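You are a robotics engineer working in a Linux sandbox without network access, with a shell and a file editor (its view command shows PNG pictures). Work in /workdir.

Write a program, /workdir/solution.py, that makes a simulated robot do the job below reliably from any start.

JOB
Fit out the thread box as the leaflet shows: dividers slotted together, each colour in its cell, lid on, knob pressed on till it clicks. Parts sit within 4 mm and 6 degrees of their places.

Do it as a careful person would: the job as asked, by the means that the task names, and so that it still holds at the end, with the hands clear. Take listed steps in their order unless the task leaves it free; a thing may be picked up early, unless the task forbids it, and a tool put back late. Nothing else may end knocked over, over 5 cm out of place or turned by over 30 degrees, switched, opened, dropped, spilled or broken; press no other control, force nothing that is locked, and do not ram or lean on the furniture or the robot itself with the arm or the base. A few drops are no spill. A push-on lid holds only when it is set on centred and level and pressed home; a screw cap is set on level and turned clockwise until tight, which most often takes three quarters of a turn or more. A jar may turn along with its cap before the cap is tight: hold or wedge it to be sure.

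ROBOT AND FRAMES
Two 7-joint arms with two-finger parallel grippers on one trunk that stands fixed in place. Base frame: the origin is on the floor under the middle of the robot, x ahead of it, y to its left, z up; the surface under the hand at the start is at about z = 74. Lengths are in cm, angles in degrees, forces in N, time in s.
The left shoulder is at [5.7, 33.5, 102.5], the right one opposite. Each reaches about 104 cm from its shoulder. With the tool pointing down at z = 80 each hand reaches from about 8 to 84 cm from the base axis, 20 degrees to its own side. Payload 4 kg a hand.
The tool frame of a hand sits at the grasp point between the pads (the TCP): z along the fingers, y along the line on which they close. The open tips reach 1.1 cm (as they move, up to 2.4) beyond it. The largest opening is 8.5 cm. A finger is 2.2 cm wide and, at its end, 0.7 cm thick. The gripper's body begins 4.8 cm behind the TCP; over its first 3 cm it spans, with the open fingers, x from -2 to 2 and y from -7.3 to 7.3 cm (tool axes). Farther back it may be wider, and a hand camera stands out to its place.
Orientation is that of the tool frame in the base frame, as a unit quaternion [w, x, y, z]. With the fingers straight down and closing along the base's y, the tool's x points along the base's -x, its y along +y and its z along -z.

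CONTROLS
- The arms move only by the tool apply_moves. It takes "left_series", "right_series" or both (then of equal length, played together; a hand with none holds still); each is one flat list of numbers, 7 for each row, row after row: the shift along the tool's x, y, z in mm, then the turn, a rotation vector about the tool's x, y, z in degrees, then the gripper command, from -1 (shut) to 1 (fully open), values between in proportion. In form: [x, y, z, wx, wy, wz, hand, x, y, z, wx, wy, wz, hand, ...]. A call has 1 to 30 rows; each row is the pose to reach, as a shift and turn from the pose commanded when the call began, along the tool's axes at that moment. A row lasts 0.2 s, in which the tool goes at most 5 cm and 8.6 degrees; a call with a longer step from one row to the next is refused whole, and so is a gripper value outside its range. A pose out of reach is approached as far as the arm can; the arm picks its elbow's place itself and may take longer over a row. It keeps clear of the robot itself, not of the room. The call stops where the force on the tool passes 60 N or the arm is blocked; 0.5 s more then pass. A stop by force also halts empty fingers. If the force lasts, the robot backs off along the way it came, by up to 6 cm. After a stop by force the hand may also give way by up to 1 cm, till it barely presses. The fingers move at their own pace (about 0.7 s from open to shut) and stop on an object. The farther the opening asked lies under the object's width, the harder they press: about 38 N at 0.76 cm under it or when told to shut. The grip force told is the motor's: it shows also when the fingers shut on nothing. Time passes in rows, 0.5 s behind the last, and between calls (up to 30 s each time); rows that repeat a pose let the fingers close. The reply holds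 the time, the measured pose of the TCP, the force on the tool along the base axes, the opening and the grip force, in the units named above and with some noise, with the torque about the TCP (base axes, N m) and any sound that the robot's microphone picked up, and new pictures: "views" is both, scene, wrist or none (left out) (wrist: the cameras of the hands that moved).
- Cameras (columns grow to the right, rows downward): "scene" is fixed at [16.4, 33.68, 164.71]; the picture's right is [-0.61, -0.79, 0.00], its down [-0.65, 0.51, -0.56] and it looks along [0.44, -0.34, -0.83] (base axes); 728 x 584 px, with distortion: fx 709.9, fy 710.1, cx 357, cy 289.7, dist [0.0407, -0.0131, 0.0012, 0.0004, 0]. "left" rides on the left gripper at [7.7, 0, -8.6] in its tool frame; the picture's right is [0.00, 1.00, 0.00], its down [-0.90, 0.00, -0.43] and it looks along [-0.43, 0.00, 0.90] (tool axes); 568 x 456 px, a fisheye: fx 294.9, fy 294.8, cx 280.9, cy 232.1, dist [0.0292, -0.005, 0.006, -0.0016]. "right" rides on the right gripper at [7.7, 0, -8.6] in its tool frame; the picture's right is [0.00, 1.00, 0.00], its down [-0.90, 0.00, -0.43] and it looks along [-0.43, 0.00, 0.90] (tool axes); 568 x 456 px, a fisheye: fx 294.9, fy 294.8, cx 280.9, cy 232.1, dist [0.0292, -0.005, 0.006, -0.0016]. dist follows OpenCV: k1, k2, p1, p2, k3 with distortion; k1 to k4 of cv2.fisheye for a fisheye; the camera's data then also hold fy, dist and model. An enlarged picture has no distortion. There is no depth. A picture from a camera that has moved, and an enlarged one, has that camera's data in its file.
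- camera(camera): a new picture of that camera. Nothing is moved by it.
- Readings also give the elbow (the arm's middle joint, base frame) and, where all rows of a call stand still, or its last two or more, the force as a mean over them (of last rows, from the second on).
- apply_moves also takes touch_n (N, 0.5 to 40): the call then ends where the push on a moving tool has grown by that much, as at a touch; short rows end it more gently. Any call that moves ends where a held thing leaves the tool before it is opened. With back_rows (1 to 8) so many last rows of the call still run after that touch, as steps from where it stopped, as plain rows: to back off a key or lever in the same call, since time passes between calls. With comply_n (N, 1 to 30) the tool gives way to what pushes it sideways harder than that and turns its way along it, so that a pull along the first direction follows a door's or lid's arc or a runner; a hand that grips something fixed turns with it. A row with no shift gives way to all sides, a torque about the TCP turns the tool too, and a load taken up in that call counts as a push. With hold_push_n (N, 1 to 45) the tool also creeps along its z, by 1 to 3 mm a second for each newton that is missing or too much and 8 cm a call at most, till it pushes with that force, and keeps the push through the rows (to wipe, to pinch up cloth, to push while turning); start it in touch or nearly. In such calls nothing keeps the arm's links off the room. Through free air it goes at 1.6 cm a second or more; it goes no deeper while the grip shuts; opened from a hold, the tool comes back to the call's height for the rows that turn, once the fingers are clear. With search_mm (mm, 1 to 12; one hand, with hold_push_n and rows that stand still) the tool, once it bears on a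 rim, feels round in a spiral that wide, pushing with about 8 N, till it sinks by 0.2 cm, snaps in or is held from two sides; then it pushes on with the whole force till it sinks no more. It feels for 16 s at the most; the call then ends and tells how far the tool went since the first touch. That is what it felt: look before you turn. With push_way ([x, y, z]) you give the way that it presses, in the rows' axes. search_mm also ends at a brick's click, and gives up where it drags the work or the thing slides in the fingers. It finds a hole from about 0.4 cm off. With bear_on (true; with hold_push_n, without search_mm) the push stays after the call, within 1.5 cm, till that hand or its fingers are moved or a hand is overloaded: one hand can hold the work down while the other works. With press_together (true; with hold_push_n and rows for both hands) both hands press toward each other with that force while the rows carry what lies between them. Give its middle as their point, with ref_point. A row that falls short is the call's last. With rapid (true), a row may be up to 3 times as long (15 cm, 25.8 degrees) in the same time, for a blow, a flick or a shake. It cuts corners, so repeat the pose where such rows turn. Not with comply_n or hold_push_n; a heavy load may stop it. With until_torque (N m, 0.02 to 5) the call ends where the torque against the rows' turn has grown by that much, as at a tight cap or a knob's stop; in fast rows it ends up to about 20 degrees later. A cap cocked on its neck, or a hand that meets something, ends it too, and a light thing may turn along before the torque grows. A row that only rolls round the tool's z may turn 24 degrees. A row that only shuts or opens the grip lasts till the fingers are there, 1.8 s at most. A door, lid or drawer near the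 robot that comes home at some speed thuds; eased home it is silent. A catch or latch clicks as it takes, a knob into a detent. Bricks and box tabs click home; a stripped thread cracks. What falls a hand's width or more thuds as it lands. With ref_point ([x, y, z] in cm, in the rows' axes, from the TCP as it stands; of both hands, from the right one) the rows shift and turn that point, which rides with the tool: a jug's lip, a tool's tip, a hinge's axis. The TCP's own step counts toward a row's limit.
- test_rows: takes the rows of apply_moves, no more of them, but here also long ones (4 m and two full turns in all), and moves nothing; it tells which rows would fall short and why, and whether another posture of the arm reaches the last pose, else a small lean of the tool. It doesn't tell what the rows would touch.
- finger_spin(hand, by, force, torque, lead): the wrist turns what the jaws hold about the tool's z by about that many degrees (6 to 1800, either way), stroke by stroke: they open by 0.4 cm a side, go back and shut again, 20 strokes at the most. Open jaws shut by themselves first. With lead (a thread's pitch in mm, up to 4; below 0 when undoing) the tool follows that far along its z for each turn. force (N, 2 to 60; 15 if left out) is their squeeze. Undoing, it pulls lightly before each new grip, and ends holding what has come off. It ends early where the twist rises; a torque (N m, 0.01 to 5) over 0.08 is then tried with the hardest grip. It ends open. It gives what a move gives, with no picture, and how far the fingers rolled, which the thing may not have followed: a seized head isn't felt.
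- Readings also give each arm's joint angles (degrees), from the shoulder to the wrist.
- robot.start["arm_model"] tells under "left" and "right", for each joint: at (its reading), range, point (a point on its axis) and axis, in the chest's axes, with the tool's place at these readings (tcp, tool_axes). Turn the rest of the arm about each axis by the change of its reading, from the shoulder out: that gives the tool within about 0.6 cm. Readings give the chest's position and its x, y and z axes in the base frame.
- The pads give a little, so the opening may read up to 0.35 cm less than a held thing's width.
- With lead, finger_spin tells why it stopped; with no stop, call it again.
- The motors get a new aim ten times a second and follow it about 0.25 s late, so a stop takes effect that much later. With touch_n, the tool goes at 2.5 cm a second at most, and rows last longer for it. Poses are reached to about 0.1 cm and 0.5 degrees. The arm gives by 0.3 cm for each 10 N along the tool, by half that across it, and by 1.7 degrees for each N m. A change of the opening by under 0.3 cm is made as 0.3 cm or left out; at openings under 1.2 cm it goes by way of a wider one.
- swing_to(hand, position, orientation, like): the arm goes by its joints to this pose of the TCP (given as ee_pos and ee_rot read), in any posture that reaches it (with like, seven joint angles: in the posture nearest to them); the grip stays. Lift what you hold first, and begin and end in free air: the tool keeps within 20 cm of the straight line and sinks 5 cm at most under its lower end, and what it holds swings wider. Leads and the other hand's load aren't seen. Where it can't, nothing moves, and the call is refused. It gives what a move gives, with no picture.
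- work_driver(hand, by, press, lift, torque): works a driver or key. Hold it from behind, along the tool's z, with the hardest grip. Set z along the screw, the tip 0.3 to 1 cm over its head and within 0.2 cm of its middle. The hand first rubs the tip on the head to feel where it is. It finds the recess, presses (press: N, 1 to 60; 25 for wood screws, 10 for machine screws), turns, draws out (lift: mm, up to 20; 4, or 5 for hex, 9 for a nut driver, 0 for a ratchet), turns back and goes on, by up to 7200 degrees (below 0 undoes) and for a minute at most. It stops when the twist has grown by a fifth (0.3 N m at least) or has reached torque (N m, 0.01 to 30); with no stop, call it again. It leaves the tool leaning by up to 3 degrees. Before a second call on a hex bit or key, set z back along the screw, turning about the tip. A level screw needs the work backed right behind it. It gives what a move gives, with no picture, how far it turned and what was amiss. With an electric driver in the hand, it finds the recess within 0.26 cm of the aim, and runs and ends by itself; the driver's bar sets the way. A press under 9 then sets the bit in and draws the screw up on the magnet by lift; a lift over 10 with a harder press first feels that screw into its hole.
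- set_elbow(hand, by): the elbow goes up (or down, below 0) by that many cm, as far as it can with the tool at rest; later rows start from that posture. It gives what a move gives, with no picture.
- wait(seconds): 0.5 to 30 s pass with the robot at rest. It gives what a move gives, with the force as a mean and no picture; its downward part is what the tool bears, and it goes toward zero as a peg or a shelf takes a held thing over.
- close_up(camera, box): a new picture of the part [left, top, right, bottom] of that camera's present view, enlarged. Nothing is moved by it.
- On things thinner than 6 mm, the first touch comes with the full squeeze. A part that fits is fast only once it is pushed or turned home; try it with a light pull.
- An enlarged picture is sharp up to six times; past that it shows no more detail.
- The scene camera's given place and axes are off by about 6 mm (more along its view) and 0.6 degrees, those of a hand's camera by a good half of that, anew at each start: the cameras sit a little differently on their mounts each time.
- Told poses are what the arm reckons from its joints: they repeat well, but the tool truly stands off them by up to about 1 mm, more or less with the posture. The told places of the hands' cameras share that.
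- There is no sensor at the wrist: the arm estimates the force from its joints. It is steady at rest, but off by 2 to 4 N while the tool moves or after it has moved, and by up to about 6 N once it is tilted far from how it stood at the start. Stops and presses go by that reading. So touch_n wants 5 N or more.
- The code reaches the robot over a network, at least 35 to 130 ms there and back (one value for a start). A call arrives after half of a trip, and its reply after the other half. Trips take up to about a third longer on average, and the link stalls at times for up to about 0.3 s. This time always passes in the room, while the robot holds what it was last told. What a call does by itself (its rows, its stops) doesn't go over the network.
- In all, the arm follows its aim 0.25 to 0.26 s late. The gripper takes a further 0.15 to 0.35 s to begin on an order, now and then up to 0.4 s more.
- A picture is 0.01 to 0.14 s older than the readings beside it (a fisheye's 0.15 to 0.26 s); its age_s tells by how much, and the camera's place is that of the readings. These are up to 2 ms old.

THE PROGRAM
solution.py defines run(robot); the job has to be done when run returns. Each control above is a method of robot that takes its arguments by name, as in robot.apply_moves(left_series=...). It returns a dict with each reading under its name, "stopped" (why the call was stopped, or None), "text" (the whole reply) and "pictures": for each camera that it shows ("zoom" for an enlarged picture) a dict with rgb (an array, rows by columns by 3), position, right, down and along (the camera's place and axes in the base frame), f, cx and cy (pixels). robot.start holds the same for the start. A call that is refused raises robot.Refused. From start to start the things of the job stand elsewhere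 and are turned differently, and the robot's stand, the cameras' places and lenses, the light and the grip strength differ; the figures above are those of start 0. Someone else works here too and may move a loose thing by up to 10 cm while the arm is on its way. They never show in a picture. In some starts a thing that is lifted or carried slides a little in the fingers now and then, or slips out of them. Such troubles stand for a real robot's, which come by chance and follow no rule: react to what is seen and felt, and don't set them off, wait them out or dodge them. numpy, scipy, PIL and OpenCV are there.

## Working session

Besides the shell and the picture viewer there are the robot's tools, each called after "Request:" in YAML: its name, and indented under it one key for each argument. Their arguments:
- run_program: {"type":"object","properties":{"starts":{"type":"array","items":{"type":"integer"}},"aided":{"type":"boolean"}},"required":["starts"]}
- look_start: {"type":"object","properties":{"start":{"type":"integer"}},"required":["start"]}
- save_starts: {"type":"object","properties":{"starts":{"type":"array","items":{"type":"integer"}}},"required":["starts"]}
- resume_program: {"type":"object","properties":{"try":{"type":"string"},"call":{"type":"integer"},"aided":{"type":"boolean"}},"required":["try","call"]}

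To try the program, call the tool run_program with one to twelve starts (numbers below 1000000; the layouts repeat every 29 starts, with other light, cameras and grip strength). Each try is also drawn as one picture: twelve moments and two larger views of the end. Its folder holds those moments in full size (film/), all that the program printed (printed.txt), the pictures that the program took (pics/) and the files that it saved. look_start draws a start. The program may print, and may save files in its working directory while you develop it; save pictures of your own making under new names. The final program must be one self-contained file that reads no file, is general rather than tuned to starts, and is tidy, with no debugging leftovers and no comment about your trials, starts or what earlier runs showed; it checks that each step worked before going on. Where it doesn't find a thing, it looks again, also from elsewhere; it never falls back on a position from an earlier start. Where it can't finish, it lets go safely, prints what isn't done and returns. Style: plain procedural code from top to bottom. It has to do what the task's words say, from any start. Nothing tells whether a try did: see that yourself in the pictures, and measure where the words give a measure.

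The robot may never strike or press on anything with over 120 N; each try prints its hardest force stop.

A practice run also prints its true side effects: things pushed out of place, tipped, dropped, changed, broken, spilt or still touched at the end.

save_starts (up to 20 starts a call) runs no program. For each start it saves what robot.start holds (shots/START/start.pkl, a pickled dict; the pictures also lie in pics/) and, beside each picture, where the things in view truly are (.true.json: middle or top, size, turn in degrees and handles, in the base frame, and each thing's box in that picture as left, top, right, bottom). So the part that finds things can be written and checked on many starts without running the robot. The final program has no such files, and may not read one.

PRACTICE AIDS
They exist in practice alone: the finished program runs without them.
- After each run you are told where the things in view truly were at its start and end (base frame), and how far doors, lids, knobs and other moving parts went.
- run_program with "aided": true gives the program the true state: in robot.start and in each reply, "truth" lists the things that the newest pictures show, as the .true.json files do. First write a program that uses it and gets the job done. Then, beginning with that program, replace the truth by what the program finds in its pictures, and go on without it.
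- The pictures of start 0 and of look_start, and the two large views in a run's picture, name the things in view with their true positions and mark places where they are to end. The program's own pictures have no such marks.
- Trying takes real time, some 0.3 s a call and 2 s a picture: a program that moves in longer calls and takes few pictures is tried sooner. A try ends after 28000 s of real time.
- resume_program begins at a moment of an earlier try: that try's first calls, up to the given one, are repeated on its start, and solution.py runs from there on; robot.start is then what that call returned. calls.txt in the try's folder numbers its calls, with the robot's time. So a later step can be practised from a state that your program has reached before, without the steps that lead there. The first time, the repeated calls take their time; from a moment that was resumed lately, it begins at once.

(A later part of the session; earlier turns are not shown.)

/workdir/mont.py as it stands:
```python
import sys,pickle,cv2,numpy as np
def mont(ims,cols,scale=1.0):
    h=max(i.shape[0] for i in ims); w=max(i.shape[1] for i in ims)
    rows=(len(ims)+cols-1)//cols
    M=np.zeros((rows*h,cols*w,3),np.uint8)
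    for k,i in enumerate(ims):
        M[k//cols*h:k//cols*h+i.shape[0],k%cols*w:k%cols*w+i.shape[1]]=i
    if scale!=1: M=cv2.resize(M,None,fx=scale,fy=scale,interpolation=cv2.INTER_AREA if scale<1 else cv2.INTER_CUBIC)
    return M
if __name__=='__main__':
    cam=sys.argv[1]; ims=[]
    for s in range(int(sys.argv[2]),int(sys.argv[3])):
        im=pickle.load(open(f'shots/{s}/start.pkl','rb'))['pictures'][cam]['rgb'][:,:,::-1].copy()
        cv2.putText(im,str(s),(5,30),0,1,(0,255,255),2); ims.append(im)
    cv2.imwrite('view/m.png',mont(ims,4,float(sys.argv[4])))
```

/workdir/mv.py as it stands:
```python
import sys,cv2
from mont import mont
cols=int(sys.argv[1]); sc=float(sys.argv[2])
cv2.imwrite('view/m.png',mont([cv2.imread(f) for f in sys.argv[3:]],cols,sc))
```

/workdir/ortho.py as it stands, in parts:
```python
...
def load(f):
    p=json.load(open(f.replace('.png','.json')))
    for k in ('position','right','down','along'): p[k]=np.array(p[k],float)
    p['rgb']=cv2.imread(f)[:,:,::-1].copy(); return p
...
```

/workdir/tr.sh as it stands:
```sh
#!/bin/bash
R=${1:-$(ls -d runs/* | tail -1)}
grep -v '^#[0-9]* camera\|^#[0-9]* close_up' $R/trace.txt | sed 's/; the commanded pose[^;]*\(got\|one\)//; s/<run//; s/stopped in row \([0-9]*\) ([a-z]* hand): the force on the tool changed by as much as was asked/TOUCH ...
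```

Request:
run_program:
  starts: [116,117,118,119,120,121,122,123,124,125,126,127]
  aided: true

```text
start 116: the program ran to its end; ended at 71 s after 16 calls; force stops 0; side effects: none; picture: runs/016_start116/film.png
truly, at the start (base frame, cm): thread box middle [63.0, -8.0, 76.8], turned -74.0 degrees; slotted divider middle [69.9, 23.2, 76.4], turned -90.0 degrees; slotted divider middle [73.7, 23.2, 76.4], turned -90.0 degrees; slotted divider middle [77.5, 23.2, 76.4], turned -90.0 degrees; slotted divider middle [81.3, 23.2, 76.4], turned -90.0 degrees; red reel middle [53.2, 9.4, 77.5], turned -90.0 degrees; orange reel middle [59.6, 25.8, 77.5], turned 0.0 degrees; yellow reel middle [55.0, 34.3, 77.5], turned -169.0 degrees; green reel middle [55.6, -38.1, 77.5], turned -174.0 degrees; blue reel middle [65.3, 34.0, 77.5], turned -30.0 degrees; purple reel middle [54.6, -28.1, 77.5], turned -119.0 degrees; pink reel middle [63.3, 19.9, 77.5], turned -90.0 degrees; white reel middle [54.5, 18.1, 77.5], turned 87.0 degrees; black reel middle [52.5, 27.4, 77.5], turned 42.0 degrees; window lid middle [69.7, -36.3, 78.2], turned -86.0 degrees; lid knob middle [51.7, -47.3, 75.7], turned 43.0 degrees
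truly, at the end (base frame, cm): thread box middle [63.0, -8.0, 76.8], turned -74.0 degrees; slotted divider middle [69.9, 23.2, 76.4], turned -90.0 degrees; slotted divider middle [73.7, 23.2, 76.4], turned -90.0 degrees; slotted divider middle [77.5, 23.2, 76.4], turned -90.0 degrees; slotted divider middle [81.3, 23.2, 76.4], turned -90.0 degrees; red reel middle [53.2, 9.4, 77.5], turned -90.0 degrees; orange reel middle [59.6, 25.8, 77.5], turned 0.0 degrees; yellow reel middle [55.0, 34.3, 77.5], turned -169.0 degrees; green reel middle [55.6, -38.1, 77.5], turned -174.0 degrees; blue reel middle [65.3, 34.0, 77.5], turned -30.0 degrees; purple reel middle [54.6, -28.1, 77.5], turned -119.0 degrees; pink reel middle [63.3, 19.9, 77.5], turned -90.0 degrees; white reel middle [54.5, 18.1, 77.5], turned 87.0 degrees; black reel middle [52.5, 27.4, 77.5], turned 42.0 degrees; window lid middle [69.7, -36.3, 78.2], turned -86.0 degrees; lid knob middle [51.7, -47.3, 75.7], turned 43.0 degrees
1798138381 1798138467

start 117: the program ran to its end; ended at 70 s after 16 calls; force stops 0; side effects: none; picture: runs/016_start117/film.png
truly, at the start (base frame, cm): thread box middle [67.2, -9.8, 76.8], turned -8.0 degrees; slotted divider middle [69.9, 18.2, 76.4], turned -90.0 degrees; slotted divider middle [73.7, 18.2, 76.4], turned -90.0 degrees; slotted divider middle [77.5, 18.2, 76.4], turned -90.0 degrees; slotted divider middle [81.3, 18.2, 76.4], turned -90.0 degrees; red reel middle [59.7, 7.2, 77.5], turned -77.0 degrees; orange reel middle [63.3, 28.2, 77.5], turned -90.0 degrees; yellow reel middle [55.5, 22.3, 77.5], turned -31.0 degrees; green reel middle [62.3, -38.2, 77.5], turned -123.0 degrees; blue reel middle [53.1, 7.5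, 77.5], turned 88.0 degrees; purple reel middle [60.9, -46.8, 77.5], turned -34.0 degrees; pink reel middle [47.6, 15.3, 75.7], turned 90.0 degrees; white reel middle [55.3, 28.4, 77.5], turned 39.0 degrees; black reel middle [63.3, 21.6, 77.5], turned -90.0 degrees; window lid middle [78.4, -44.6, 78.2], turned 114.0 degrees; lid knob middle [48.6, -48.9, 75.1], turned -6.0 degrees
truly, at the end (base frame, cm): thread box middle [67.2, -9.8, 76.8], turned -8.0 degrees; slotted divider middle [69.9, 18.2, 76.4], turned -90.0 degrees; slotted divider middle [73.7, 18.2, 76.4], turned -90.0 degrees; slotted divider middle [77.5, 18.2, 76.4], turned -90.0 degrees; slotted divider middle [81.3, 18.2, 76.4], turned -90.0 degrees; red reel middle [59.7, 7.2, 77.5], turned -77.0 degrees; orange reel middle [63.3, 28.2, 77.5], turned -90.0 degrees; yellow reel middle [55.5, 22.3, 77.5], turned -31.0 degrees; green reel middle [62.3, -38.2, 77.5], turned -123.0 degrees; blue reel middle [53.1, 7.5, 77.5], turned 88.0 degrees; purple reel middle [60.9, -46.8, 77.5], turned -34.0 degrees; pink reel middle [47.6, 15.3, 75.7], turned 90.0 degrees; white reel middle [55.3, 28.4, 77.5], turned 39.0 degrees; black reel middle [63.3, 21.6, 77.5], turned -90.0 degrees; window lid middle [78.4, -44.6, 78.2], turned 114.0 degrees; lid knob middle [48.6, -48.9, 75.1], turned -6.0 degrees
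1798138326 1798138407

start 118: the program ran to its end; ended at 68 s after 16 calls; force stops 0; side effects: none; picture: runs/016_start118/film.png
truly, at the start (base frame, cm): thread box middle [72.1, 5.7, 76.8], turned -94.0 degrees; slotted divider middle [74.9, 33.2, 76.4], turned -90.0 degrees; slotted divider middle [78.7, 33.2, 76.4], turned -90.0 degrees; slotted divider middle [82.5, 33.2, 76.4], turned -90.0 degrees; slotted divider middle [86.3, 33.2, 76.4], turned -90.0 degrees; red reel middle [60.7, 34.4, 77.5], turned -134.0 degrees; orange reel middle [68.3, 43.2, 77.5], turned -90.0 degrees; yellow reel middle [58.8, 41.9, 77.5], turned -155.0 degrees; green reel middle [64.5, -14.3, 77.5], turned -114.0 degrees; blue reel middle [63.5, 22.9, 77.5], turned 135.0 degrees; purple reel middle [59.0, -42.2, 75.7], turned 175.0 degrees; pink reel middle [68.3, 29.9, 77.5], turned -90.0 degrees; white reel middle [52.3, 26.6, 75.7], turned 96.0 degrees; black reel middle [68.3, 36.6, 77.5], turned -90.0 degrees; window lid middle [75.0, -32.5, 78.2], turned 81.0 degrees; lid knob middle [59.3, -13.7, 75.7], turned -27.0 degrees
truly, at the end (base frame, cm): thread box middle [72.1, 5.7, 76.8], turned -94.0 degrees; slotted divider middle [74.9, 33.2, 76.4], turned -90.0 degrees; slotted divider middle [78.7, 33.2, 76.4], turned -90.0 degrees; slotted divider middle [82.5, 33.2, 76.4], turned -90.0 degrees; slotted divider middle [86.3, 33.2, 76.4], turned -90.0 degrees; red reel middle [60.7, 34.4, 77.5], turned -134.0 degrees; orange reel middle [68.3, 43.2, 77.5], turned -90.0 degrees; yellow reel middle [58.8, 41.9, 77.5], turned -155.0 degrees; green reel middle [64.5, -14.3, 77.5], turned -114.0 degrees; blue reel middle [63.5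, 22.9, 77.5], turned 135.0 degrees; purple reel middle [59.0, -42.2, 75.7], turned 175.0 degrees; pink reel middle [68.3, 29.9, 77.5], turned -90.0 degrees; white reel middle [52.3, 26.6, 75.7], turned 96.0 degrees; black reel middle [68.3, 36.6, 77.5], turned -90.0 degrees; window lid middle [75.0, -32.5, 78.2], turned 81.0 degrees; lid knob middle [59.3, -13.7, 75.7], turned -27.0 degrees
1798138360 1798138442

start 119: the program ran to its end; ended at 66 s after 16 calls; force stops 0; side effects: none; picture: runs/016_start119/film.png
truly, at the start (base frame, cm): thread box middle [70.9, 9.5, 76.8], turned 169.0 degrees; slotted divider middle [74.9, 38.2, 76.4], turned -90.0 degrees; slotted divider middle [78.7, 38.2, 76.4], turned -90.0 degrees; slotted divider middle [82.5, 38.2, 76.4], turned -90.0 degrees; slotted divider middle [86.3, 38.2, 76.4], turned -90.0 degrees; red reel middle [60.8, 41.5, 77.5], turned -90.0 degrees; orange reel middle [66.5, 49.0, 77.5], turned 35.0 degrees; yellow reel middle [59.2, 50.1, 77.5], turned -117.0 degrees; green reel middle [59.5, -34.1, 76.9], turned -112.0 degrees; blue reel middle [68.2, 26.0, 77.5], turned -52.0 degrees; purple reel middle [48.8, -30.1, 75.7], turned -88.0 degrees; pink reel middle [69.9, 38.5, 77.5], turned 171.0 degrees; white reel middle [62.1, 34.5, 77.5], turned -74.0 degrees; black reel middle [61.9, 25.9, 77.5], turned 84.0 degrees; window lid middle [74.5, -27.0, 78.2], turned -96.0 degrees; lid knob middle [60.5, -23.8, 75.7], turned 26.0 degrees
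truly, at the end (base frame, cm): thread box middle [70.9, 9.5, 76.8], turned 169.0 degrees; slotted divider middle [74.9, 38.2, 76.4], turned -90.0 degrees; slotted divider middle [78.7, 38.2, 76.4], turned -90.0 degrees; slotted divider middle [82.5, 38.2, 76.4], turned -90.0 degrees; slotted divider middle [86.3, 38.2, 76.4], turned -90.0 degrees; red reel middle [60.8, 41.5, 77.5], turned -90.0 degrees; orange reel middle [66.5, 49.0, 77.5], turned 35.0 degrees; yellow reel middle [59.2, 50.1, 77.5], turned -117.0 degrees; green reel middle [59.5, -34.1, 76.9], turned -112.0 degrees; blue reel middle [68.2, 26.0, 77.5], turned -52.0 degrees; purple reel middle [48.8, -30.1, 75.7], turned -88.0 degrees; pink reel middle [69.9, 38.5, 77.5], turned 171.0 degrees; white reel middle [62.1, 34.5, 77.5], turned -74.0 degrees; black reel middle [61.9, 25.9, 77.5], turned 84.0 degrees; window lid middle [74.5, -27.0, 78.2], turned -96.0 degrees; lid knob middle [60.5, -23.8, 75.7], turned 26.0 degrees
1798138243 1798138318

start 120: the program ran to its end; ended at 64 s after 16 calls; force stops 0; side effects: none; picture: runs/016_start120/film.png
truly, at the start (base frame, cm): thread box middle [64.1, 10.6, 76.8], turned -10.0 degrees; slotted divider middle [64.9, 38.2, 76.4], turned -90.0 degrees; slotted divider middle [68.7, 38.2, 76.4], turned -90.0 degrees; slotted divider middle [72.5, 38.2, 76.4], turned -90.0 degrees; slotted divider middle [76.3, 38.2, 76.4], turned -90.0 degrees; red reel middle [42.5, 40.9, 75.7], turned -91.0 degrees; orange reel middle [58.3, 48.2, 77.5], turned -90.0 degrees; yellow reel middle [52.8, 41.8, 77.5], turned 179.0 degrees; green reel middle [51.3, -14.8, 77.5], turned -90.0 degrees; blue reel middle [48.3, 28.0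, 77.5], turned 83.0 degrees; purple reel middle [51.3, -7.8, 77.5], turned -90.0 degrees; pink reel middle [59.0, 39.4, 77.5], turned 77.0 degrees; white reel middle [50.8, 34.9, 77.5], turned -90.0 degrees; black reel middle [54.8, 27.5, 77.5], turned -40.0 degrees; window lid middle [65.8, -13.2, 78.2], turned 8.0 degrees; lid knob middle [56.5, -26.2, 75.7], turned 19.0 degrees
truly, at the end (base frame, cm): thread box middle [64.1, 10.6, 76.8], turned -10.0 degrees; slotted divider middle [64.9, 38.2, 76.4], turned -90.0 degrees; slotted divider middle [68.7, 38.2, 76.4], turned -90.0 degrees; slotted divider middle [72.5, 38.2, 76.4], turned -90.0 degrees; slotted divider middle [76.3, 38.2, 76.4], turned -90.0 degrees; red reel middle [42.5, 40.9, 75.7], turned -91.0 degrees; orange reel middle [58.3, 48.2, 77.5], turned -90.0 degrees; yellow reel middle [52.8, 41.8, 77.5], turned 179.0 degrees; green reel middle [51.3, -14.8, 77.5], turned -90.0 degrees; blue reel middle [48.3, 28.0, 77.5], turned 83.0 degrees; purple reel middle [51.3, -7.8, 77.5], turned -90.0 degrees; pink reel middle [59.0, 39.4, 77.5], turned 77.0 degrees; white reel middle [50.8, 34.9, 77.5], turned -90.0 degrees; black reel middle [54.8, 27.5, 77.5], turned -40.0 degrees; window lid middle [65.8, -13.2, 78.2], turned 8.0 degrees; lid knob middle [56.5, -26.2, 75.7], turned 19.0 degrees
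1798138382 1798138462

start 121: the program ran to its end; ended at 69 s after 16 calls; force stops 0; side effects: none; picture: runs/016_start121/film.png
truly, at the start (base frame, cm): thread box middle [64.2, -1.6, 76.8], turned -92.0 degrees; slotted divider middle [64.9, 28.2, 76.4], turned -90.0 degrees; slotted divider middle [68.7, 28.2, 76.4], turned -90.0 degrees; slotted divider middle [72.5, 28.2, 76.4], turned -90.0 degrees; slotted divider middle [76.3, 28.2, 76.4], turned -90.0 degrees; red reel middle [51.6, 31.3, 77.5], turned 86.0 degrees; orange reel middle [56.6, 38.6, 77.5], turned 65.0 degrees; yellow reel middle [42.9, 38.6, 75.7], turned 85.0 degrees; green reel middle [51.1, -47.0, 75.7], turned -1.0 degrees; blue reel middle [53.4, 15.9, 77.5], turned -140.0 degrees; purple reel middle [54.8, -28.3, 77.5], turned 98.0 degrees; pink reel middle [54.2, 25.3, 77.5], turned -159.0 degrees; white reel middle [47.8, 23.6, 77.5], turned -13.0 degrees; black reel middle [58.3, 31.5, 77.5], turned -90.0 degrees; window lid middle [72.3, -33.4, 78.2], turned 79.0 degrees; lid knob middle [50.0, -26.9, 75.7], turned -117.0 degrees
truly, at the end (base frame, cm): thread box middle [64.2, -1.6, 76.8], turned -92.0 degrees; slotted divider middle [64.9, 28.2, 76.4], turned -90.0 degrees; slotted divider middle [68.7, 28.2, 76.4], turned -90.0 degrees; slotted divider middle [72.5, 28.2, 76.4], turned -90.0 degrees; slotted divider middle [76.3, 28.2, 76.4], turned -90.0 degrees; red reel middle [51.6, 31.3, 77.5], turned 86.0 degrees; orange reel middle [56.6, 38.6, 77.5], turned 65.0 degrees; yellow reel middle [42.9, 38.6, 75.7], turned 85.0 degrees; green reel middle [51.1, -47.0, 75.7], turned -1.0 degrees; blue reel middle [53.4, 15.9,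 77.5], turned -140.0 degrees; purple reel middle [54.8, -28.3, 77.5], turned 98.0 degrees; pink reel middle [54.2, 25.3, 77.5], turned -159.0 degrees; white reel middle [47.8, 23.6, 77.5], turned -13.0 degrees; black reel middle [58.3, 31.5, 77.5], turned -90.0 degrees; window lid middle [72.3, -33.4, 78.2], turned 79.0 degrees; lid knob middle [50.0, -26.9, 75.7], turned -117.0 degrees
1798138327 1798138406

start 122: the program ran to its end; ended at 69 s after 16 calls; force stops 0; side effects: none; picture: runs/016_start122/film.png
truly, at the start (base frame, cm): thread box middle [65.0, -4.4, 76.8], turned -87.0 degrees; slotted divider middle [64.9, 23.2, 76.4], turned -90.0 degrees; slotted divider middle [68.7, 23.2, 76.4], turned -90.0 degrees; slotted divider middle [72.5, 23.2, 76.4], turned -90.0 degrees; slotted divider middle [76.3, 23.2, 76.4], turned -90.0 degrees; red reel middle [50.8, 26.5, 77.5], turned -90.0 degrees; orange reel middle [58.3, 33.2, 77.5], turned -90.0 degrees; yellow reel middle [50.8, 33.2, 77.5], turned -90.0 degrees; green reel middle [47.9, -53.2, 75.7], turned 175.0 degrees; blue reel middle [58.4, 18.0, 77.5], turned 7.0 degrees; purple reel middle [49.1, -22.4, 77.5], turned 81.0 degrees; pink reel middle [51.7, 9.6, 77.5], turned -90.0 degrees; white reel middle [48.0, 16.7, 77.5], turned -172.0 degrees; black reel middle [59.5, 24.0, 77.5], turned 119.0 degrees; window lid middle [69.2, -43.3, 78.1], turned 171.0 degrees; lid knob middle [49.4, -33.4, 75.7], turned 136.0 degrees
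truly, at the end (base frame, cm): thread box middle [65.0, -4.4, 76.8], turned -87.0 degrees; slotted divider middle [64.9, 23.2, 76.4], turned -90.0 degrees; slotted divider middle [68.7, 23.2, 76.4], turned -90.0 degrees; slotted divider middle [72.5, 23.2, 76.4], turned -90.0 degrees; slotted divider middle [76.3, 23.2, 76.4], turned -90.0 degrees; red reel middle [50.8, 26.5, 77.5], turned -90.0 degrees; orange reel middle [58.3, 33.2, 77.5], turned -90.0 degrees; yellow reel middle [50.8, 33.2, 77.5], turned -90.0 degrees; green reel middle [47.9, -53.2, 75.7], turned 175.0 degrees; blue reel middle [58.4, 18.0, 77.5], turned 7.0 degrees; purple reel middle [49.1, -22.4, 77.5], turned 81.0 degrees; pink reel middle [51.7, 9.6, 77.5], turned -90.0 degrees; white reel middle [48.0, 16.7, 77.5], turned -172.0 degrees; black reel middle [59.5, 24.0, 77.5], turned 119.0 degrees; window lid middle [69.2, -43.3, 78.1], turned 171.0 degrees; lid knob middle [49.4, -33.4, 75.7], turned 136.0 degrees
1798138328 1798138405

start 123: the program ran to its end; ended at 70 s after 16 calls; force stops 0; side effects: none; picture: runs/016_start123/film.png
truly, at the start (base frame, cm): thread box middle [69.4, -4.7, 76.8], turned 100.0 degrees; slotted divider middle [69.9, 23.2, 76.4], turned -90.0 degrees; slotted divider middle [73.7, 23.2, 76.4], turned -90.0 degrees; slotted divider middle [77.5, 23.2, 76.4], turned -90.0 degrees; slotted divider middle [81.3, 23.2, 76.4], turned -90.0 degrees; red reel middle [53.9, 13.5, 77.5], turned -93.0 degrees; orange reel middle [63.3, 33.2, 77.5], turned -90.0 degrees; yellow reel middle [55.8, 33.2, 77.5], turned -90.0 degrees; green reel middle [59.8, -24.7, 77.5], turned -150.0 degrees; blue reel middle [61.7, 10.8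, 77.5], turned 0.0 degrees; purple reel middle [60.0, -40.1, 77.5], turned 113.0 degrees; pink reel middle [63.3, 17.8, 77.5], turned -33.0 degrees; white reel middle [54.8, 23.5, 77.5], turned 10.0 degrees; black reel middle [61.6, 24.7, 77.5], turned 56.0 degrees; window lid middle [74.9, -38.8, 78.2], turned -170.0 degrees; lid knob middle [53.8, -48.0, 75.1], turned 164.0 degrees
truly, at the end (base frame, cm): thread box middle [69.4, -4.7, 76.8], turned 100.0 degrees; slotted divider middle [69.9, 23.2, 76.4], turned -90.0 degrees; slotted divider middle [73.7, 23.2, 76.4], turned -90.0 degrees; slotted divider middle [77.5, 23.2, 76.4], turned -90.0 degrees; slotted divider middle [81.3, 23.2, 76.4], turned -90.0 degrees; red reel middle [53.9, 13.5, 77.5], turned -93.0 degrees; orange reel middle [63.3, 33.2, 77.5], turned -90.0 degrees; yellow reel middle [55.8, 33.2, 77.5], turned -90.0 degrees; green reel middle [59.8, -24.7, 77.5], turned -150.0 degrees; blue reel middle [61.7, 10.8, 77.5], turned 0.0 degrees; purple reel middle [60.0, -40.1, 77.5], turned 113.0 degrees; pink reel middle [63.3, 17.8, 77.5], turned -33.0 degrees; white reel middle [54.8, 23.5, 77.5], turned 10.0 degrees; black reel middle [61.6, 24.7, 77.5], turned 56.0 degrees; window lid middle [74.9, -38.8, 78.2], turned -170.0 degrees; lid knob middle [53.8, -48.0, 75.1], turned 164.0 degrees
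1798138325 1798138407

start 124: the program ran to its end; ended at 70 s after 16 calls; force stops 0; side effects: none; picture: runs/016_start124/film.png
truly, at the start (base frame, cm): thread box middle [70.0, 0.7, 76.8], turned -85.0 degrees; slotted divider middle [69.9, 28.2, 76.4], turned -90.0 degrees; slotted divider middle [73.7, 28.2, 76.4], turned -90.0 degrees; slotted divider middle [77.5, 28.2, 76.4], turned -90.0 degrees; slotted divider middle [81.3, 28.2, 76.4], turned -90.0 degrees; red reel middle [56.1, 28.1, 77.5], turned 164.0 degrees; orange reel middle [55.6, 16.0, 77.5], turned 7.0 degrees; yellow reel middle [53.8, 38.3, 77.5], turned 152.0 degrees; green reel middle [46.9, -42.9, 76.9], turned -2.0 degrees; blue reel middle [63.3, 18.2, 77.5], turned -90.0 degrees; purple reel middle [57.6, -29.1, 77.5], turned -177.0 degrees; pink reel middle [64.8, 24.8, 77.5], turned 145.0 degrees; white reel middle [55.8, 22.3, 77.5], turned -21.0 degrees; black reel middle [63.3, 31.5, 77.5], turned -90.0 degrees; window lid middle [74.1, -35.9, 78.2], turned 115.0 degrees; lid knob middle [56.2, -40.2, 75.7], turned -65.0 degrees
truly, at the end (base frame, cm): thread box middle [70.0, 0.7, 76.8], turned -85.0 degrees; slotted divider middle [69.9, 28.2, 76.4], turned -90.0 degrees; slotted divider middle [73.7, 28.2, 76.4], turned -90.0 degrees; slotted divider middle [77.5, 28.2, 76.4], turned -90.0 degrees; slotted divider middle [81.3, 28.2, 76.4], turned -90.0 degrees; red reel middle [56.1, 28.1, 77.5], turned 164.0 degrees; orange reel middle [55.6, 16.0, 77.5], turned 7.0 degrees; yellow reel middle [53.8, 38.3, 77.5], turned 152.0 degrees; green reel middle [46.9, -42.9, 76.9], turned -2.0 degrees; blue reel middle [63.3, 18.2,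 77.5], turned -90.0 degrees; purple reel middle [57.6, -29.1, 77.5], turned -177.0 degrees; pink reel middle [64.8, 24.8, 77.5], turned 145.0 degrees; white reel middle [55.8, 22.3, 77.5], turned -21.0 degrees; black reel middle [63.3, 31.5, 77.5], turned -90.0 degrees; window lid middle [74.1, -35.9, 78.2], turned 115.0 degrees; lid knob middle [56.2, -40.2, 75.7], turned -65.0 degrees
1798138363 1798138447

start 125: the program ran to its end; ended at 68 s after 16 calls; force stops 0; side effects: none; picture: runs/016_start125/film.png
truly, at the start (base frame, cm): thread box middle [66.5, 5.2, 76.8], turned 97.0 degrees; slotted divider middle [64.9, 33.2, 76.4], turned -90.0 degrees; slotted divider middle [68.7, 33.2, 76.4], turned -90.0 degrees; slotted divider middle [72.5, 33.2, 76.4], turned -90.0 degrees; slotted divider middle [76.3, 33.2, 76.4], turned -90.0 degrees; red reel middle [50.0, 39.4, 77.5], turned -87.0 degrees; orange reel middle [57.3, 19.3, 77.5], turned 86.0 degrees; yellow reel middle [55.7, 43.6, 77.5], turned 129.0 degrees; green reel middle [50.2, -16.6, 77.5], turned -38.0 degrees; blue reel middle [49.1, 20.0, 77.5], turned 168.0 degrees; purple reel middle [55.6, -40.5, 75.7], turned 4.0 degrees; pink reel middle [58.3, 29.9, 77.5], turned -90.0 degrees; white reel middle [50.7, 26.7, 77.5], turned 120.0 degrees; black reel middle [58.3, 36.5, 77.5], turned -90.0 degrees; window lid middle [72.4, -29.9, 78.2], turned 74.0 degrees; lid knob middle [54.1, -23.7, 75.7], turned -173.0 degrees
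truly, at the end (base frame, cm): thread box middle [66.5, 5.2, 76.8], turned 97.0 degrees; slotted divider middle [64.9, 33.2, 76.4], turned -90.0 degrees; slotted divider middle [68.7, 33.2, 76.4], turned -90.0 degrees; slotted divider middle [72.5, 33.2, 76.4], turned -90.0 degrees; slotted divider middle [76.3, 33.2, 76.4], turned -90.0 degrees; red reel middle [50.0, 39.4, 77.5], turned -87.0 degrees; orange reel middle [57.3, 19.3, 77.5], turned 86.0 degrees; yellow reel middle [55.7, 43.6, 77.5], turned 129.0 degrees; green reel middle [50.2, -16.6, 77.5], turned -38.0 degrees; blue reel middle [49.1, 20.0, 77.5], turned 168.0 degrees; purple reel middle [55.6, -40.5, 75.7], turned 4.0 degrees; pink reel middle [58.3, 29.9, 77.5], turned -90.0 degrees; white reel middle [50.7, 26.7, 77.5], turned 120.0 degrees; black reel middle [58.3, 36.5, 77.5], turned -90.0 degrees; window lid middle [72.4, -29.9, 78.2], turned 74.0 degrees; lid knob middle [54.1, -23.7, 75.7], turned -173.0 degrees
1798138240 1798138315

start 126: the program ran to its end; ended at 69 s after 16 calls; force stops 0; side effects: none; picture: runs/016_start126/film.png
truly, at the start (base frame, cm): thread box middle [66.2, 3.7, 76.8], turned -169.0 degrees; slotted divider middle [64.9, 33.2, 76.4], turned -90.0 degrees; slotted divider middle [68.7, 33.2, 76.4], turned -90.0 degrees; slotted divider middle [72.5, 33.2, 76.4], turned -90.0 degrees; slotted divider middle [76.3, 33.2, 76.4], turned -90.0 degrees; red reel middle [50.8, 42.4, 77.5], turned 0.0 degrees; orange reel middle [48.3, 22.0, 77.5], turned -77.0 degrees; yellow reel middle [59.1, 45.0, 77.5], turned -170.0 degrees; green reel middle [56.2, -16.3, 77.5], turned -139.0 degrees; blue reel middle [55.6, 19.9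, 77.5], turned -162.0 degrees; purple reel middle [41.2, -34.9, 76.9], turned 157.0 degrees; pink reel middle [59.3, 27.3, 77.5], turned 148.0 degrees; white reel middle [51.9, 33.9, 77.5], turned -22.0 degrees; black reel middle [58.3, 36.6, 77.5], turned -90.0 degrees; window lid middle [72.8, -28.3, 78.2], turned -178.0 degrees; lid knob middle [50.2, -24.0, 75.7], turned 151.0 degrees
truly, at the end (base frame, cm): thread box middle [66.2, 3.7, 76.8], turned -169.0 degrees; slotted divider middle [64.9, 33.2, 76.4], turned -90.0 degrees; slotted divider middle [68.7, 33.2, 76.4], turned -90.0 degrees; slotted divider middle [72.5, 33.2, 76.4], turned -90.0 degrees; slotted divider middle [76.3, 33.2, 76.4], turned -90.0 degrees; red reel middle [50.8, 42.4, 77.5], turned 0.0 degrees; orange reel middle [48.3, 22.0, 77.5], turned -77.0 degrees; yellow reel middle [59.1, 45.0, 77.5], turned -170.0 degrees; green reel middle [56.2, -16.3, 77.5], turned -139.0 degrees; blue reel middle [55.6, 19.9, 77.5], turned -162.0 degrees; purple reel middle [41.2, -34.9, 76.9], turned 157.0 degrees; pink reel middle [59.3, 27.3, 77.5], turned 148.0 degrees; white reel middle [51.9, 33.9, 77.5], turned -22.0 degrees; black reel middle [58.3, 36.6, 77.5], turned -90.0 degrees; window lid middle [72.8, -28.3, 78.2], turned -178.0 degrees; lid knob middle [50.2, -24.0, 75.7], turned 151.0 degrees
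1798138240 1798138316

start 127: the program ran to its end; ended at 70 s after 16 calls; force stops 0; side effects: none; picture: runs/016_start127/film.png
truly, at the start (base frame, cm): thread box middle [65.5, 6.6, 76.8], turned -93.0 degrees; slotted divider middle [69.9, 33.2, 76.4], turned -90.0 degrees; slotted divider middle [73.7, 33.2, 76.4], turned -90.0 degrees; slotted divider middle [77.5, 33.2, 76.4], turned -90.0 degrees; slotted divider middle [81.3, 33.2, 76.4], turned -90.0 degrees; red reel middle [55.8, 36.5, 77.5], turned -90.0 degrees; orange reel middle [63.6, 39.8, 77.5], turned 42.0 degrees; yellow reel middle [55.8, 43.2, 77.5], turned -90.0 degrees; green reel middle [56.3, -34.0, 77.5], turned -76.0 degrees; blue reel middle [64.3, 20.3, 77.5], turned -59.0 degrees; purple reel middle [57.4, -10.5, 77.5], turned 104.0 degrees; pink reel middle [57.1, 29.1, 77.5], turned 28.0 degrees; white reel middle [54.3, 22.8, 77.5], turned -98.0 degrees; black reel middle [64.2, 33.7, 77.5], turned 108.0 degrees; window lid middle [73.3, -25.6, 78.2], turned -96.0 degrees; lid knob middle [54.3, -21.9, 75.7], turned 91.0 degrees
truly, at the end (base frame, cm): thread box middle [65.5, 6.6, 76.8], turned -93.0 degrees; slotted divider middle [69.9, 33.2, 76.4], turned -90.0 degrees; slotted divider middle [73.7, 33.2, 76.4], turned -90.0 degrees; slotted divider middle [77.5, 33.2, 76.4], turned -90.0 degrees; slotted divider middle [81.3, 33.2, 76.4], turned -90.0 degrees; red reel middle [55.8, 36.5, 77.5], turned -90.0 degrees; orange reel middle [63.6, 39.8, 77.5], turned 42.0 degrees; yellow reel middle [55.8, 43.2, 77.5], turned -90.0 degrees; green reel middle [56.3, -34.0, 77.5], turned -76.0 degrees; blue reel middle [64.3, 20.3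, 77.5], turned -59.0 degrees; purple reel middle [57.4, -10.5, 77.5], turned 104.0 degrees; pink reel middle [57.1, 29.1, 77.5], turned 28.0 degrees; white reel middle [54.3, 22.8, 77.5], turned -98.0 degrees; black reel middle [64.2, 33.7, 77.5], turned 108.0 degrees; window lid middle [73.3, -25.6, 78.2], turned -96.0 degrees; lid knob middle [54.3, -21.9, 75.7], turned 91.0 degrees
1798138240 1798138315
```

```bash
cd /workdir; cat runs/*_start1[12]?/printed.txt; ./tr.sh | cut -c1-200
```

```text
1798138381 1798138467
1798138326 1798138407
1798138360 1798138442
1798138243 1798138318
1798138382 1798138462
1798138327 1798138406
1798138328 1798138405
1798138325 1798138407
1798138363 1798138447
1798138240 1798138315
1798138240 1798138316
1798138240 1798138315
#1 t9.7 swing l n0 p[34.02, 31.0, 106.02] yaw-0.2 lean0.2 F[0.4, -1.5, 0.1] g8.53/0.1 q[-84, 15, -102, 106, 15, 78, -22]  
#2 t18.4 swing r n0 p[33.98, -31.03, 106.02] yaw0.1 lean0.4 F[1.4, 0.6, -0.5] g8.53/0.0 q[-87, 12, -103, 106, 12, 77, -18]  
#3 t22.3 move r n16 {'views': 'wrist'} p[61.36, -14.79, 98.93] yaw80.0 lean0.5 F[-0.9, -3.8, -0.6] g8.53/0.0 q[-6, 55, -68, 57, 49, 94, 35]  
#4 t26.3 move r n17 {'views': 'wrist'} p[63.13, -9.1, 96.97] yaw19.8 lean25.0 F[-1.2, -2.4, 0.1] g8.53/0.1 q[-8, 42, -57, 86, 52, 52, -41]  
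#5 t28.7 move r n9 {'views': 'wrist'} p[69.96, -27.94, 98.95] yaw0.3 lean25.1 F[0.3, 0.9, 0.6] g8.53/0.0 q[-23, 42, -54, 79, 49, 55, -38]  
#6 t31.2 move r n9 {'views': 'wrist'} p[48.84, -31.9, 98.94] yaw-0.3 lean25.0 F[-0.2, -1.4, -1.2] g8.53/0.1 q[-58, 17, -73, 117, 36, 38, -36]  
#7 t35.8 move r n20 {'views': 'wrist'} p[61.25, -25.3, 99.0] yaw-79.8 lean0.3 F[-0.4, -0.9, 0.6] g8.53/0.1 q[-11, 42, -39, 64, 25, 82, -104]  
#8 t39.0 move r n13 {'views': 'wrist'} p[58.4, -15.88, 96.32] yaw-140.1 lean0.0 F[0.2, -1.7, 0.1] g8.53/0.1 q[6, 39, -24, 70, 15, 75, -169]  
#9 t44.5 move r n24 p[34.01, -30.95, 106.08] yaw-0.2 lean0.4 F[1.1, -0.6, -1.1] g8.53/0.0 q[-55, -4, -54, 106, -4, 76, 2]  
#10 t48.3 move l n16 {'views': 'wrist'} p[61.33, 14.85, 99.08] yaw-79.6 lean0.2 F[-0.2, -0.9, -0.4] g8.53/0.1 q[-6, 55, -69, 57, 50, 94, 34]  
#11 t52.3 move l n17 {'views': 'wrist'} p[63.1, 9.13, 97.01] yaw-20.3 lean24.9 F[-0.2, -0.8, -0.4] g8.53/0.0 q[-10, 43, -59, 86, 54, 53, -41]  
#12 t54.8 move l n9 {'views': 'wrist'} p[69.85, 27.96, 98.97] yaw0.0 lean25.1 F[1.1, -2.4, -0.2] g8.53/0.0 q[-24, 42, -56, 79, 51, 56, -40]  
#13 t57.2 move l n9 {'views': 'wrist'} p[48.91, 31.97, 98.95] yaw0.0 lean25.0 F[-0.8, -1.6, -0.9] g8.53/0.1 q[-60, 19, -76, 117, 39, 39, -39]  
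#14 t61.9 move l n20 {'views': 'wrist'} p[61.33, 25.21, 99.02] yaw80.2 lean0.2 F[-0.6, 0.1, 0.1] g8.53/0.0 q[-11, 42, -41, 64, 26, 82, -105]  
#15 t64.9 move l n12 {'views': 'wrist'} p[58.36, 15.94, 96.35] yaw140.0 lean0.1 F[0.3, -1.1, 0.0] g8.53/0.1 q[4, 39, -26, 70, 17, 75, -170]  
#16 t70.3 move l n24 p[34.0, 31.05, 105.87] yaw0.2 lean0.3 F[0.7, -1.3, -0.8] g8.53/0.1 q[-62, -5, -60, 106, -4, 76, 3]  
```

```bash
cd /workdir; cat > lv.py <<'EOF'
import sys,pickle,cv2,glob
from mont import mont
L=pickle.load(open(glob.glob(f'runs/*_start{sys.argv[1]}/log.pkl')[-1],'rb'))
idx=[int(a) for a in sys.argv[4:]] or range(len(L))
cv2.imwrite('view/m.png',mont([L[i]['pic']['rgb'][:,:,::-1].copy() for i in idx],int(sys.argv[2]),float(sys.argv[3])))
EOF
python lv.py 123 4 0.7; python -c "
import pickle,glob
L=pickle.load(open('runs/016_start123/log.pkl','rb'))
print({k:v for k,v in L[0]['pic'].items() if k!='rgb'}); print(L[0]['truth'][:3])"
```

```text
{'position': array([ 62.49,  -7.21, 107.66]), 'right': array([ 0.9849, -0.173 ,  0.0074]), 'down': array([-0.1592, -0.8879,  0.4317]), 'along': array([-0.0681, -0.4263, -0.902 ]), 'f': 294.9, 'cx': 280.9, 'cy': 232.1, 'fy': 294.8, 'dist': array([ 0.0292, -0.005 ,  0.006 , -0.0016]), 'model': 'fisheye', 'age_s': 0.21}
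[{'name': 'thread box', 'centre': [69.4, -4.7, 76.8], 'size': [19.0, 19.0, 5.6], 'yaw': 100.0, 'tilt': 0, 'foot_top_z': [74.0, 79.6]}, {'name': 'slotted divider', 'centre': [69.9, 23.2, 76.4], 'size': [15.6, 0.4, 3.6], 'yaw': -90.0, 'tilt': 0, 'foot_top_z': [74.6, 78.2]}, {'name': 'slotted divider', 'centre': [73.7, 23.2, 76.4], 'size': [15.6, 0.4, 3.6], 'yaw': -90.0, 'tilt': 0, 'foot_top_z': [74.6, 78.2]}]
```

View /workdir/view/m.png

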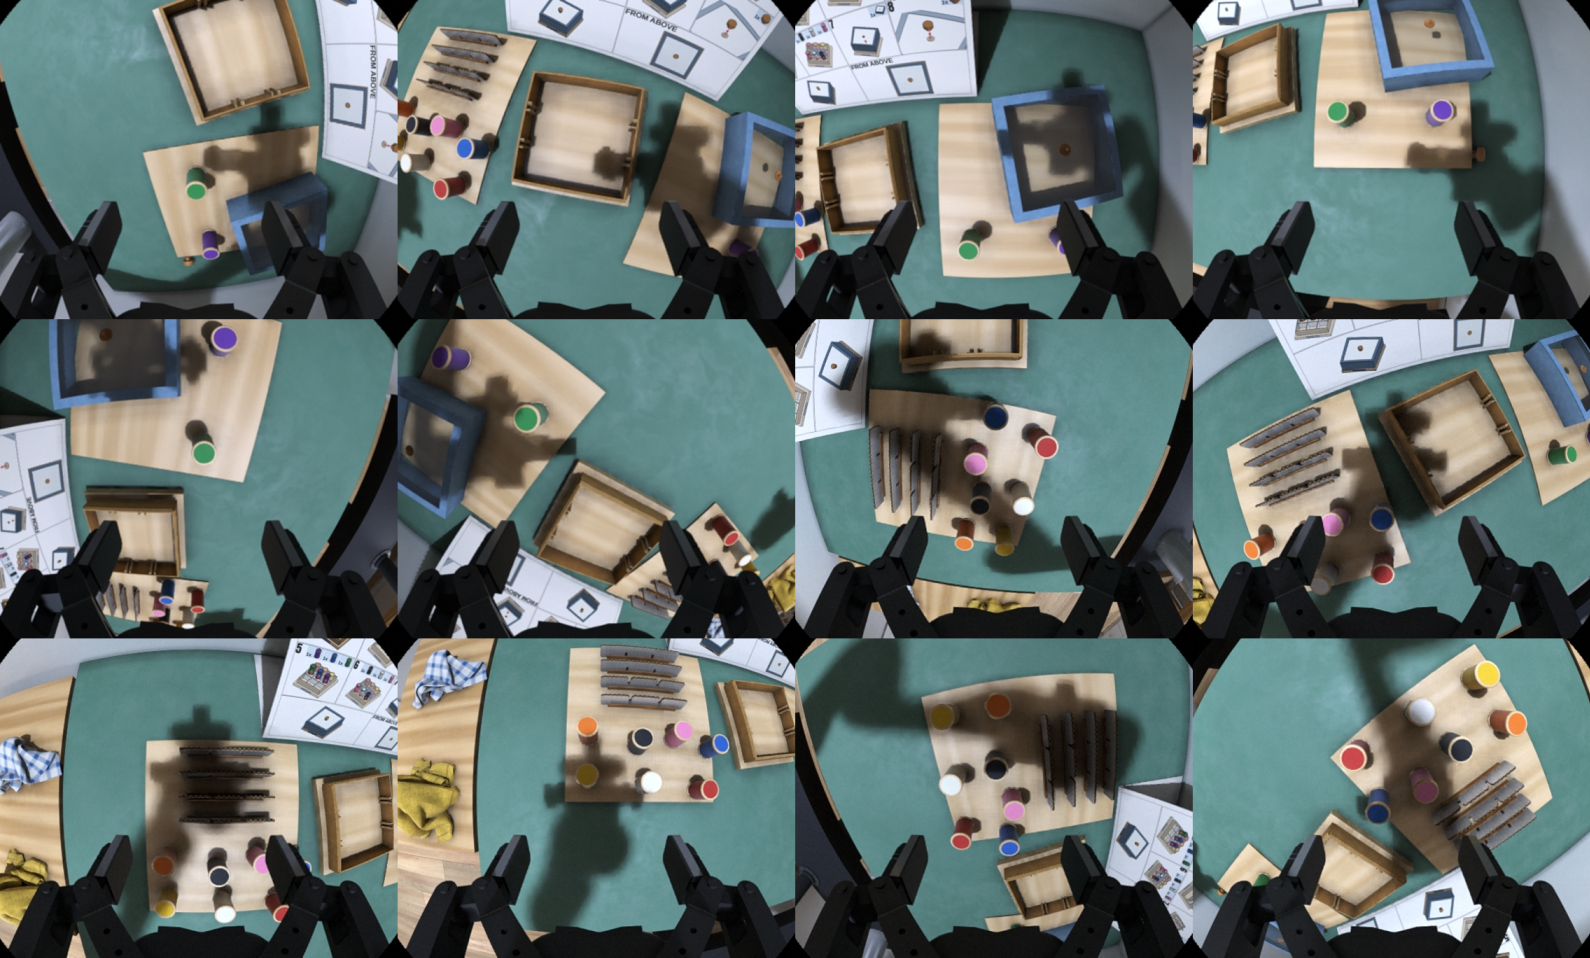

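```bash
cd /workdir; python mv.py 3 0.9 runs/015_start0/pics/{042,046,052,055}_right.png runs/014_start0/pics/{006,019}_right.png; cp view/m.png view/a.png; ls runs/005_start27/pics | grep zoom.png | tr '\n' ' '; ls runs/011_start0/pics | grep zoom.png | tr '\n' ' '; cat m5.py | head -60
```

```text
004_zoom.png 005_zoom.png 006_zoom.png 011_zoom.png 016_zoom.png 017_zoom.png 022_zoom.png 027_zoom.png 034_zoom.png 035_zoom.png 040_zoom.png 041_zoom.png 046_zoom.png 051_zoom.png 056_zoom.png 008_zoom.png 009_zoom.png 015_zoom.png 016_zoom.png 022_zoom.png 023_zoom.png 028_zoom.png 029_zoom.png 036_zoom.png 037_zoom.png 043_zoom.png 044_zoom.png 049_zoom.png 050_zoom.png 068_zoom.png 069_zoom.png 074_zoom.png 075_zoom.png 080_zoom.png 081_zoom.png 085_zoom.png 086_zoom.png 093_zoom.png 094_zoom.png 098_zoom.png 105_zoom.png 106_zoom.png 111_zoom.png 112_zoom.png from m4 import *
def rect(i,T,O,U,V,ur,vr,res,grid_=.2,gam=.7):
    p=PG[i]; v,u=np.mgrid[vr[1]:vr[0]:-res,ur[0]:ur[1]:res]
    P=carry(T,np.array(O)+u[...,None]*np.array(U)+v[...,None]*np.array(V))
    im=sample(p['rgb'],project(p,P))[:,:,::-1]; im=(255*(im/im.max())**gam).astype(np.uint8).copy(); o=im.copy()
    for a in np.arange(np.ceil(ur[0]/grid_)*grid_,ur[1],grid_):
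        x=int(round((a-ur[0])/res)); cv2.line(o,(x,0),(x,im.shape[0]),(255,255,0),1); cv2.putText(im,f'{a:.1f}',(x-10,10),0,.35,(0,0,255),1)
    for a in np.arange(np.ceil(vr[0]/grid_)*grid_,vr[1],grid_):
        y=int(round((vr[1]-a)/res)); cv2.line(o,(0,y),(im.shape[1],y),(255,255,0),1); cv2.putText(im,f'{a:.1f}',(0,y+3),0,.35,(0,0,255),1)
    return cv2.addWeighted(im,.7,o,.3,0)
if __name__=='__main__':
    B=frame((63,-8,74),turn(Z*-74)); 
    o=fitdims(lambda d,e:box({**d,'zf':d['zb'],'aout':8.4,'ain':8.0},e),dict(atop=8.15,zc=5.2,zb=1.7,base=9.5,gx=7.35,gy=2.7,g0=.24,g1=.62,g2=.46,gz=5.3,gf=4.8),B,[1,2,4,5,7,8,10,11,13,14],(.1,.1,.06,.06,.05))
    o2=fitdims(lid,{'out':9,'in':7.6,'h':6.5,'rd':.9,'zd':6.6,'zd0':6.4,'rt':.17,'rp':.25,'zp':7.1},frame((69.7,-36.3,74.6),turn(Z*-86)),[16,17,19,20,22,23],(.15,.1,.06,.06,.05),free=(0,1,5))
    D=frame((69.9,23.2,76.4),turn(Z*-90))
    cv2.imwrite('view/m.png',mont([o(8),o(5),o2(20),o2(23),rect(40,D,(0,-.2,0),X,Z,(-4.2,-1.2),(-.6,2.2),.0053),rect(39,D,(0,-.2,0),X,Z,(-8.2,-3),(-2.2,2.2),.0092,.4)],3))
```

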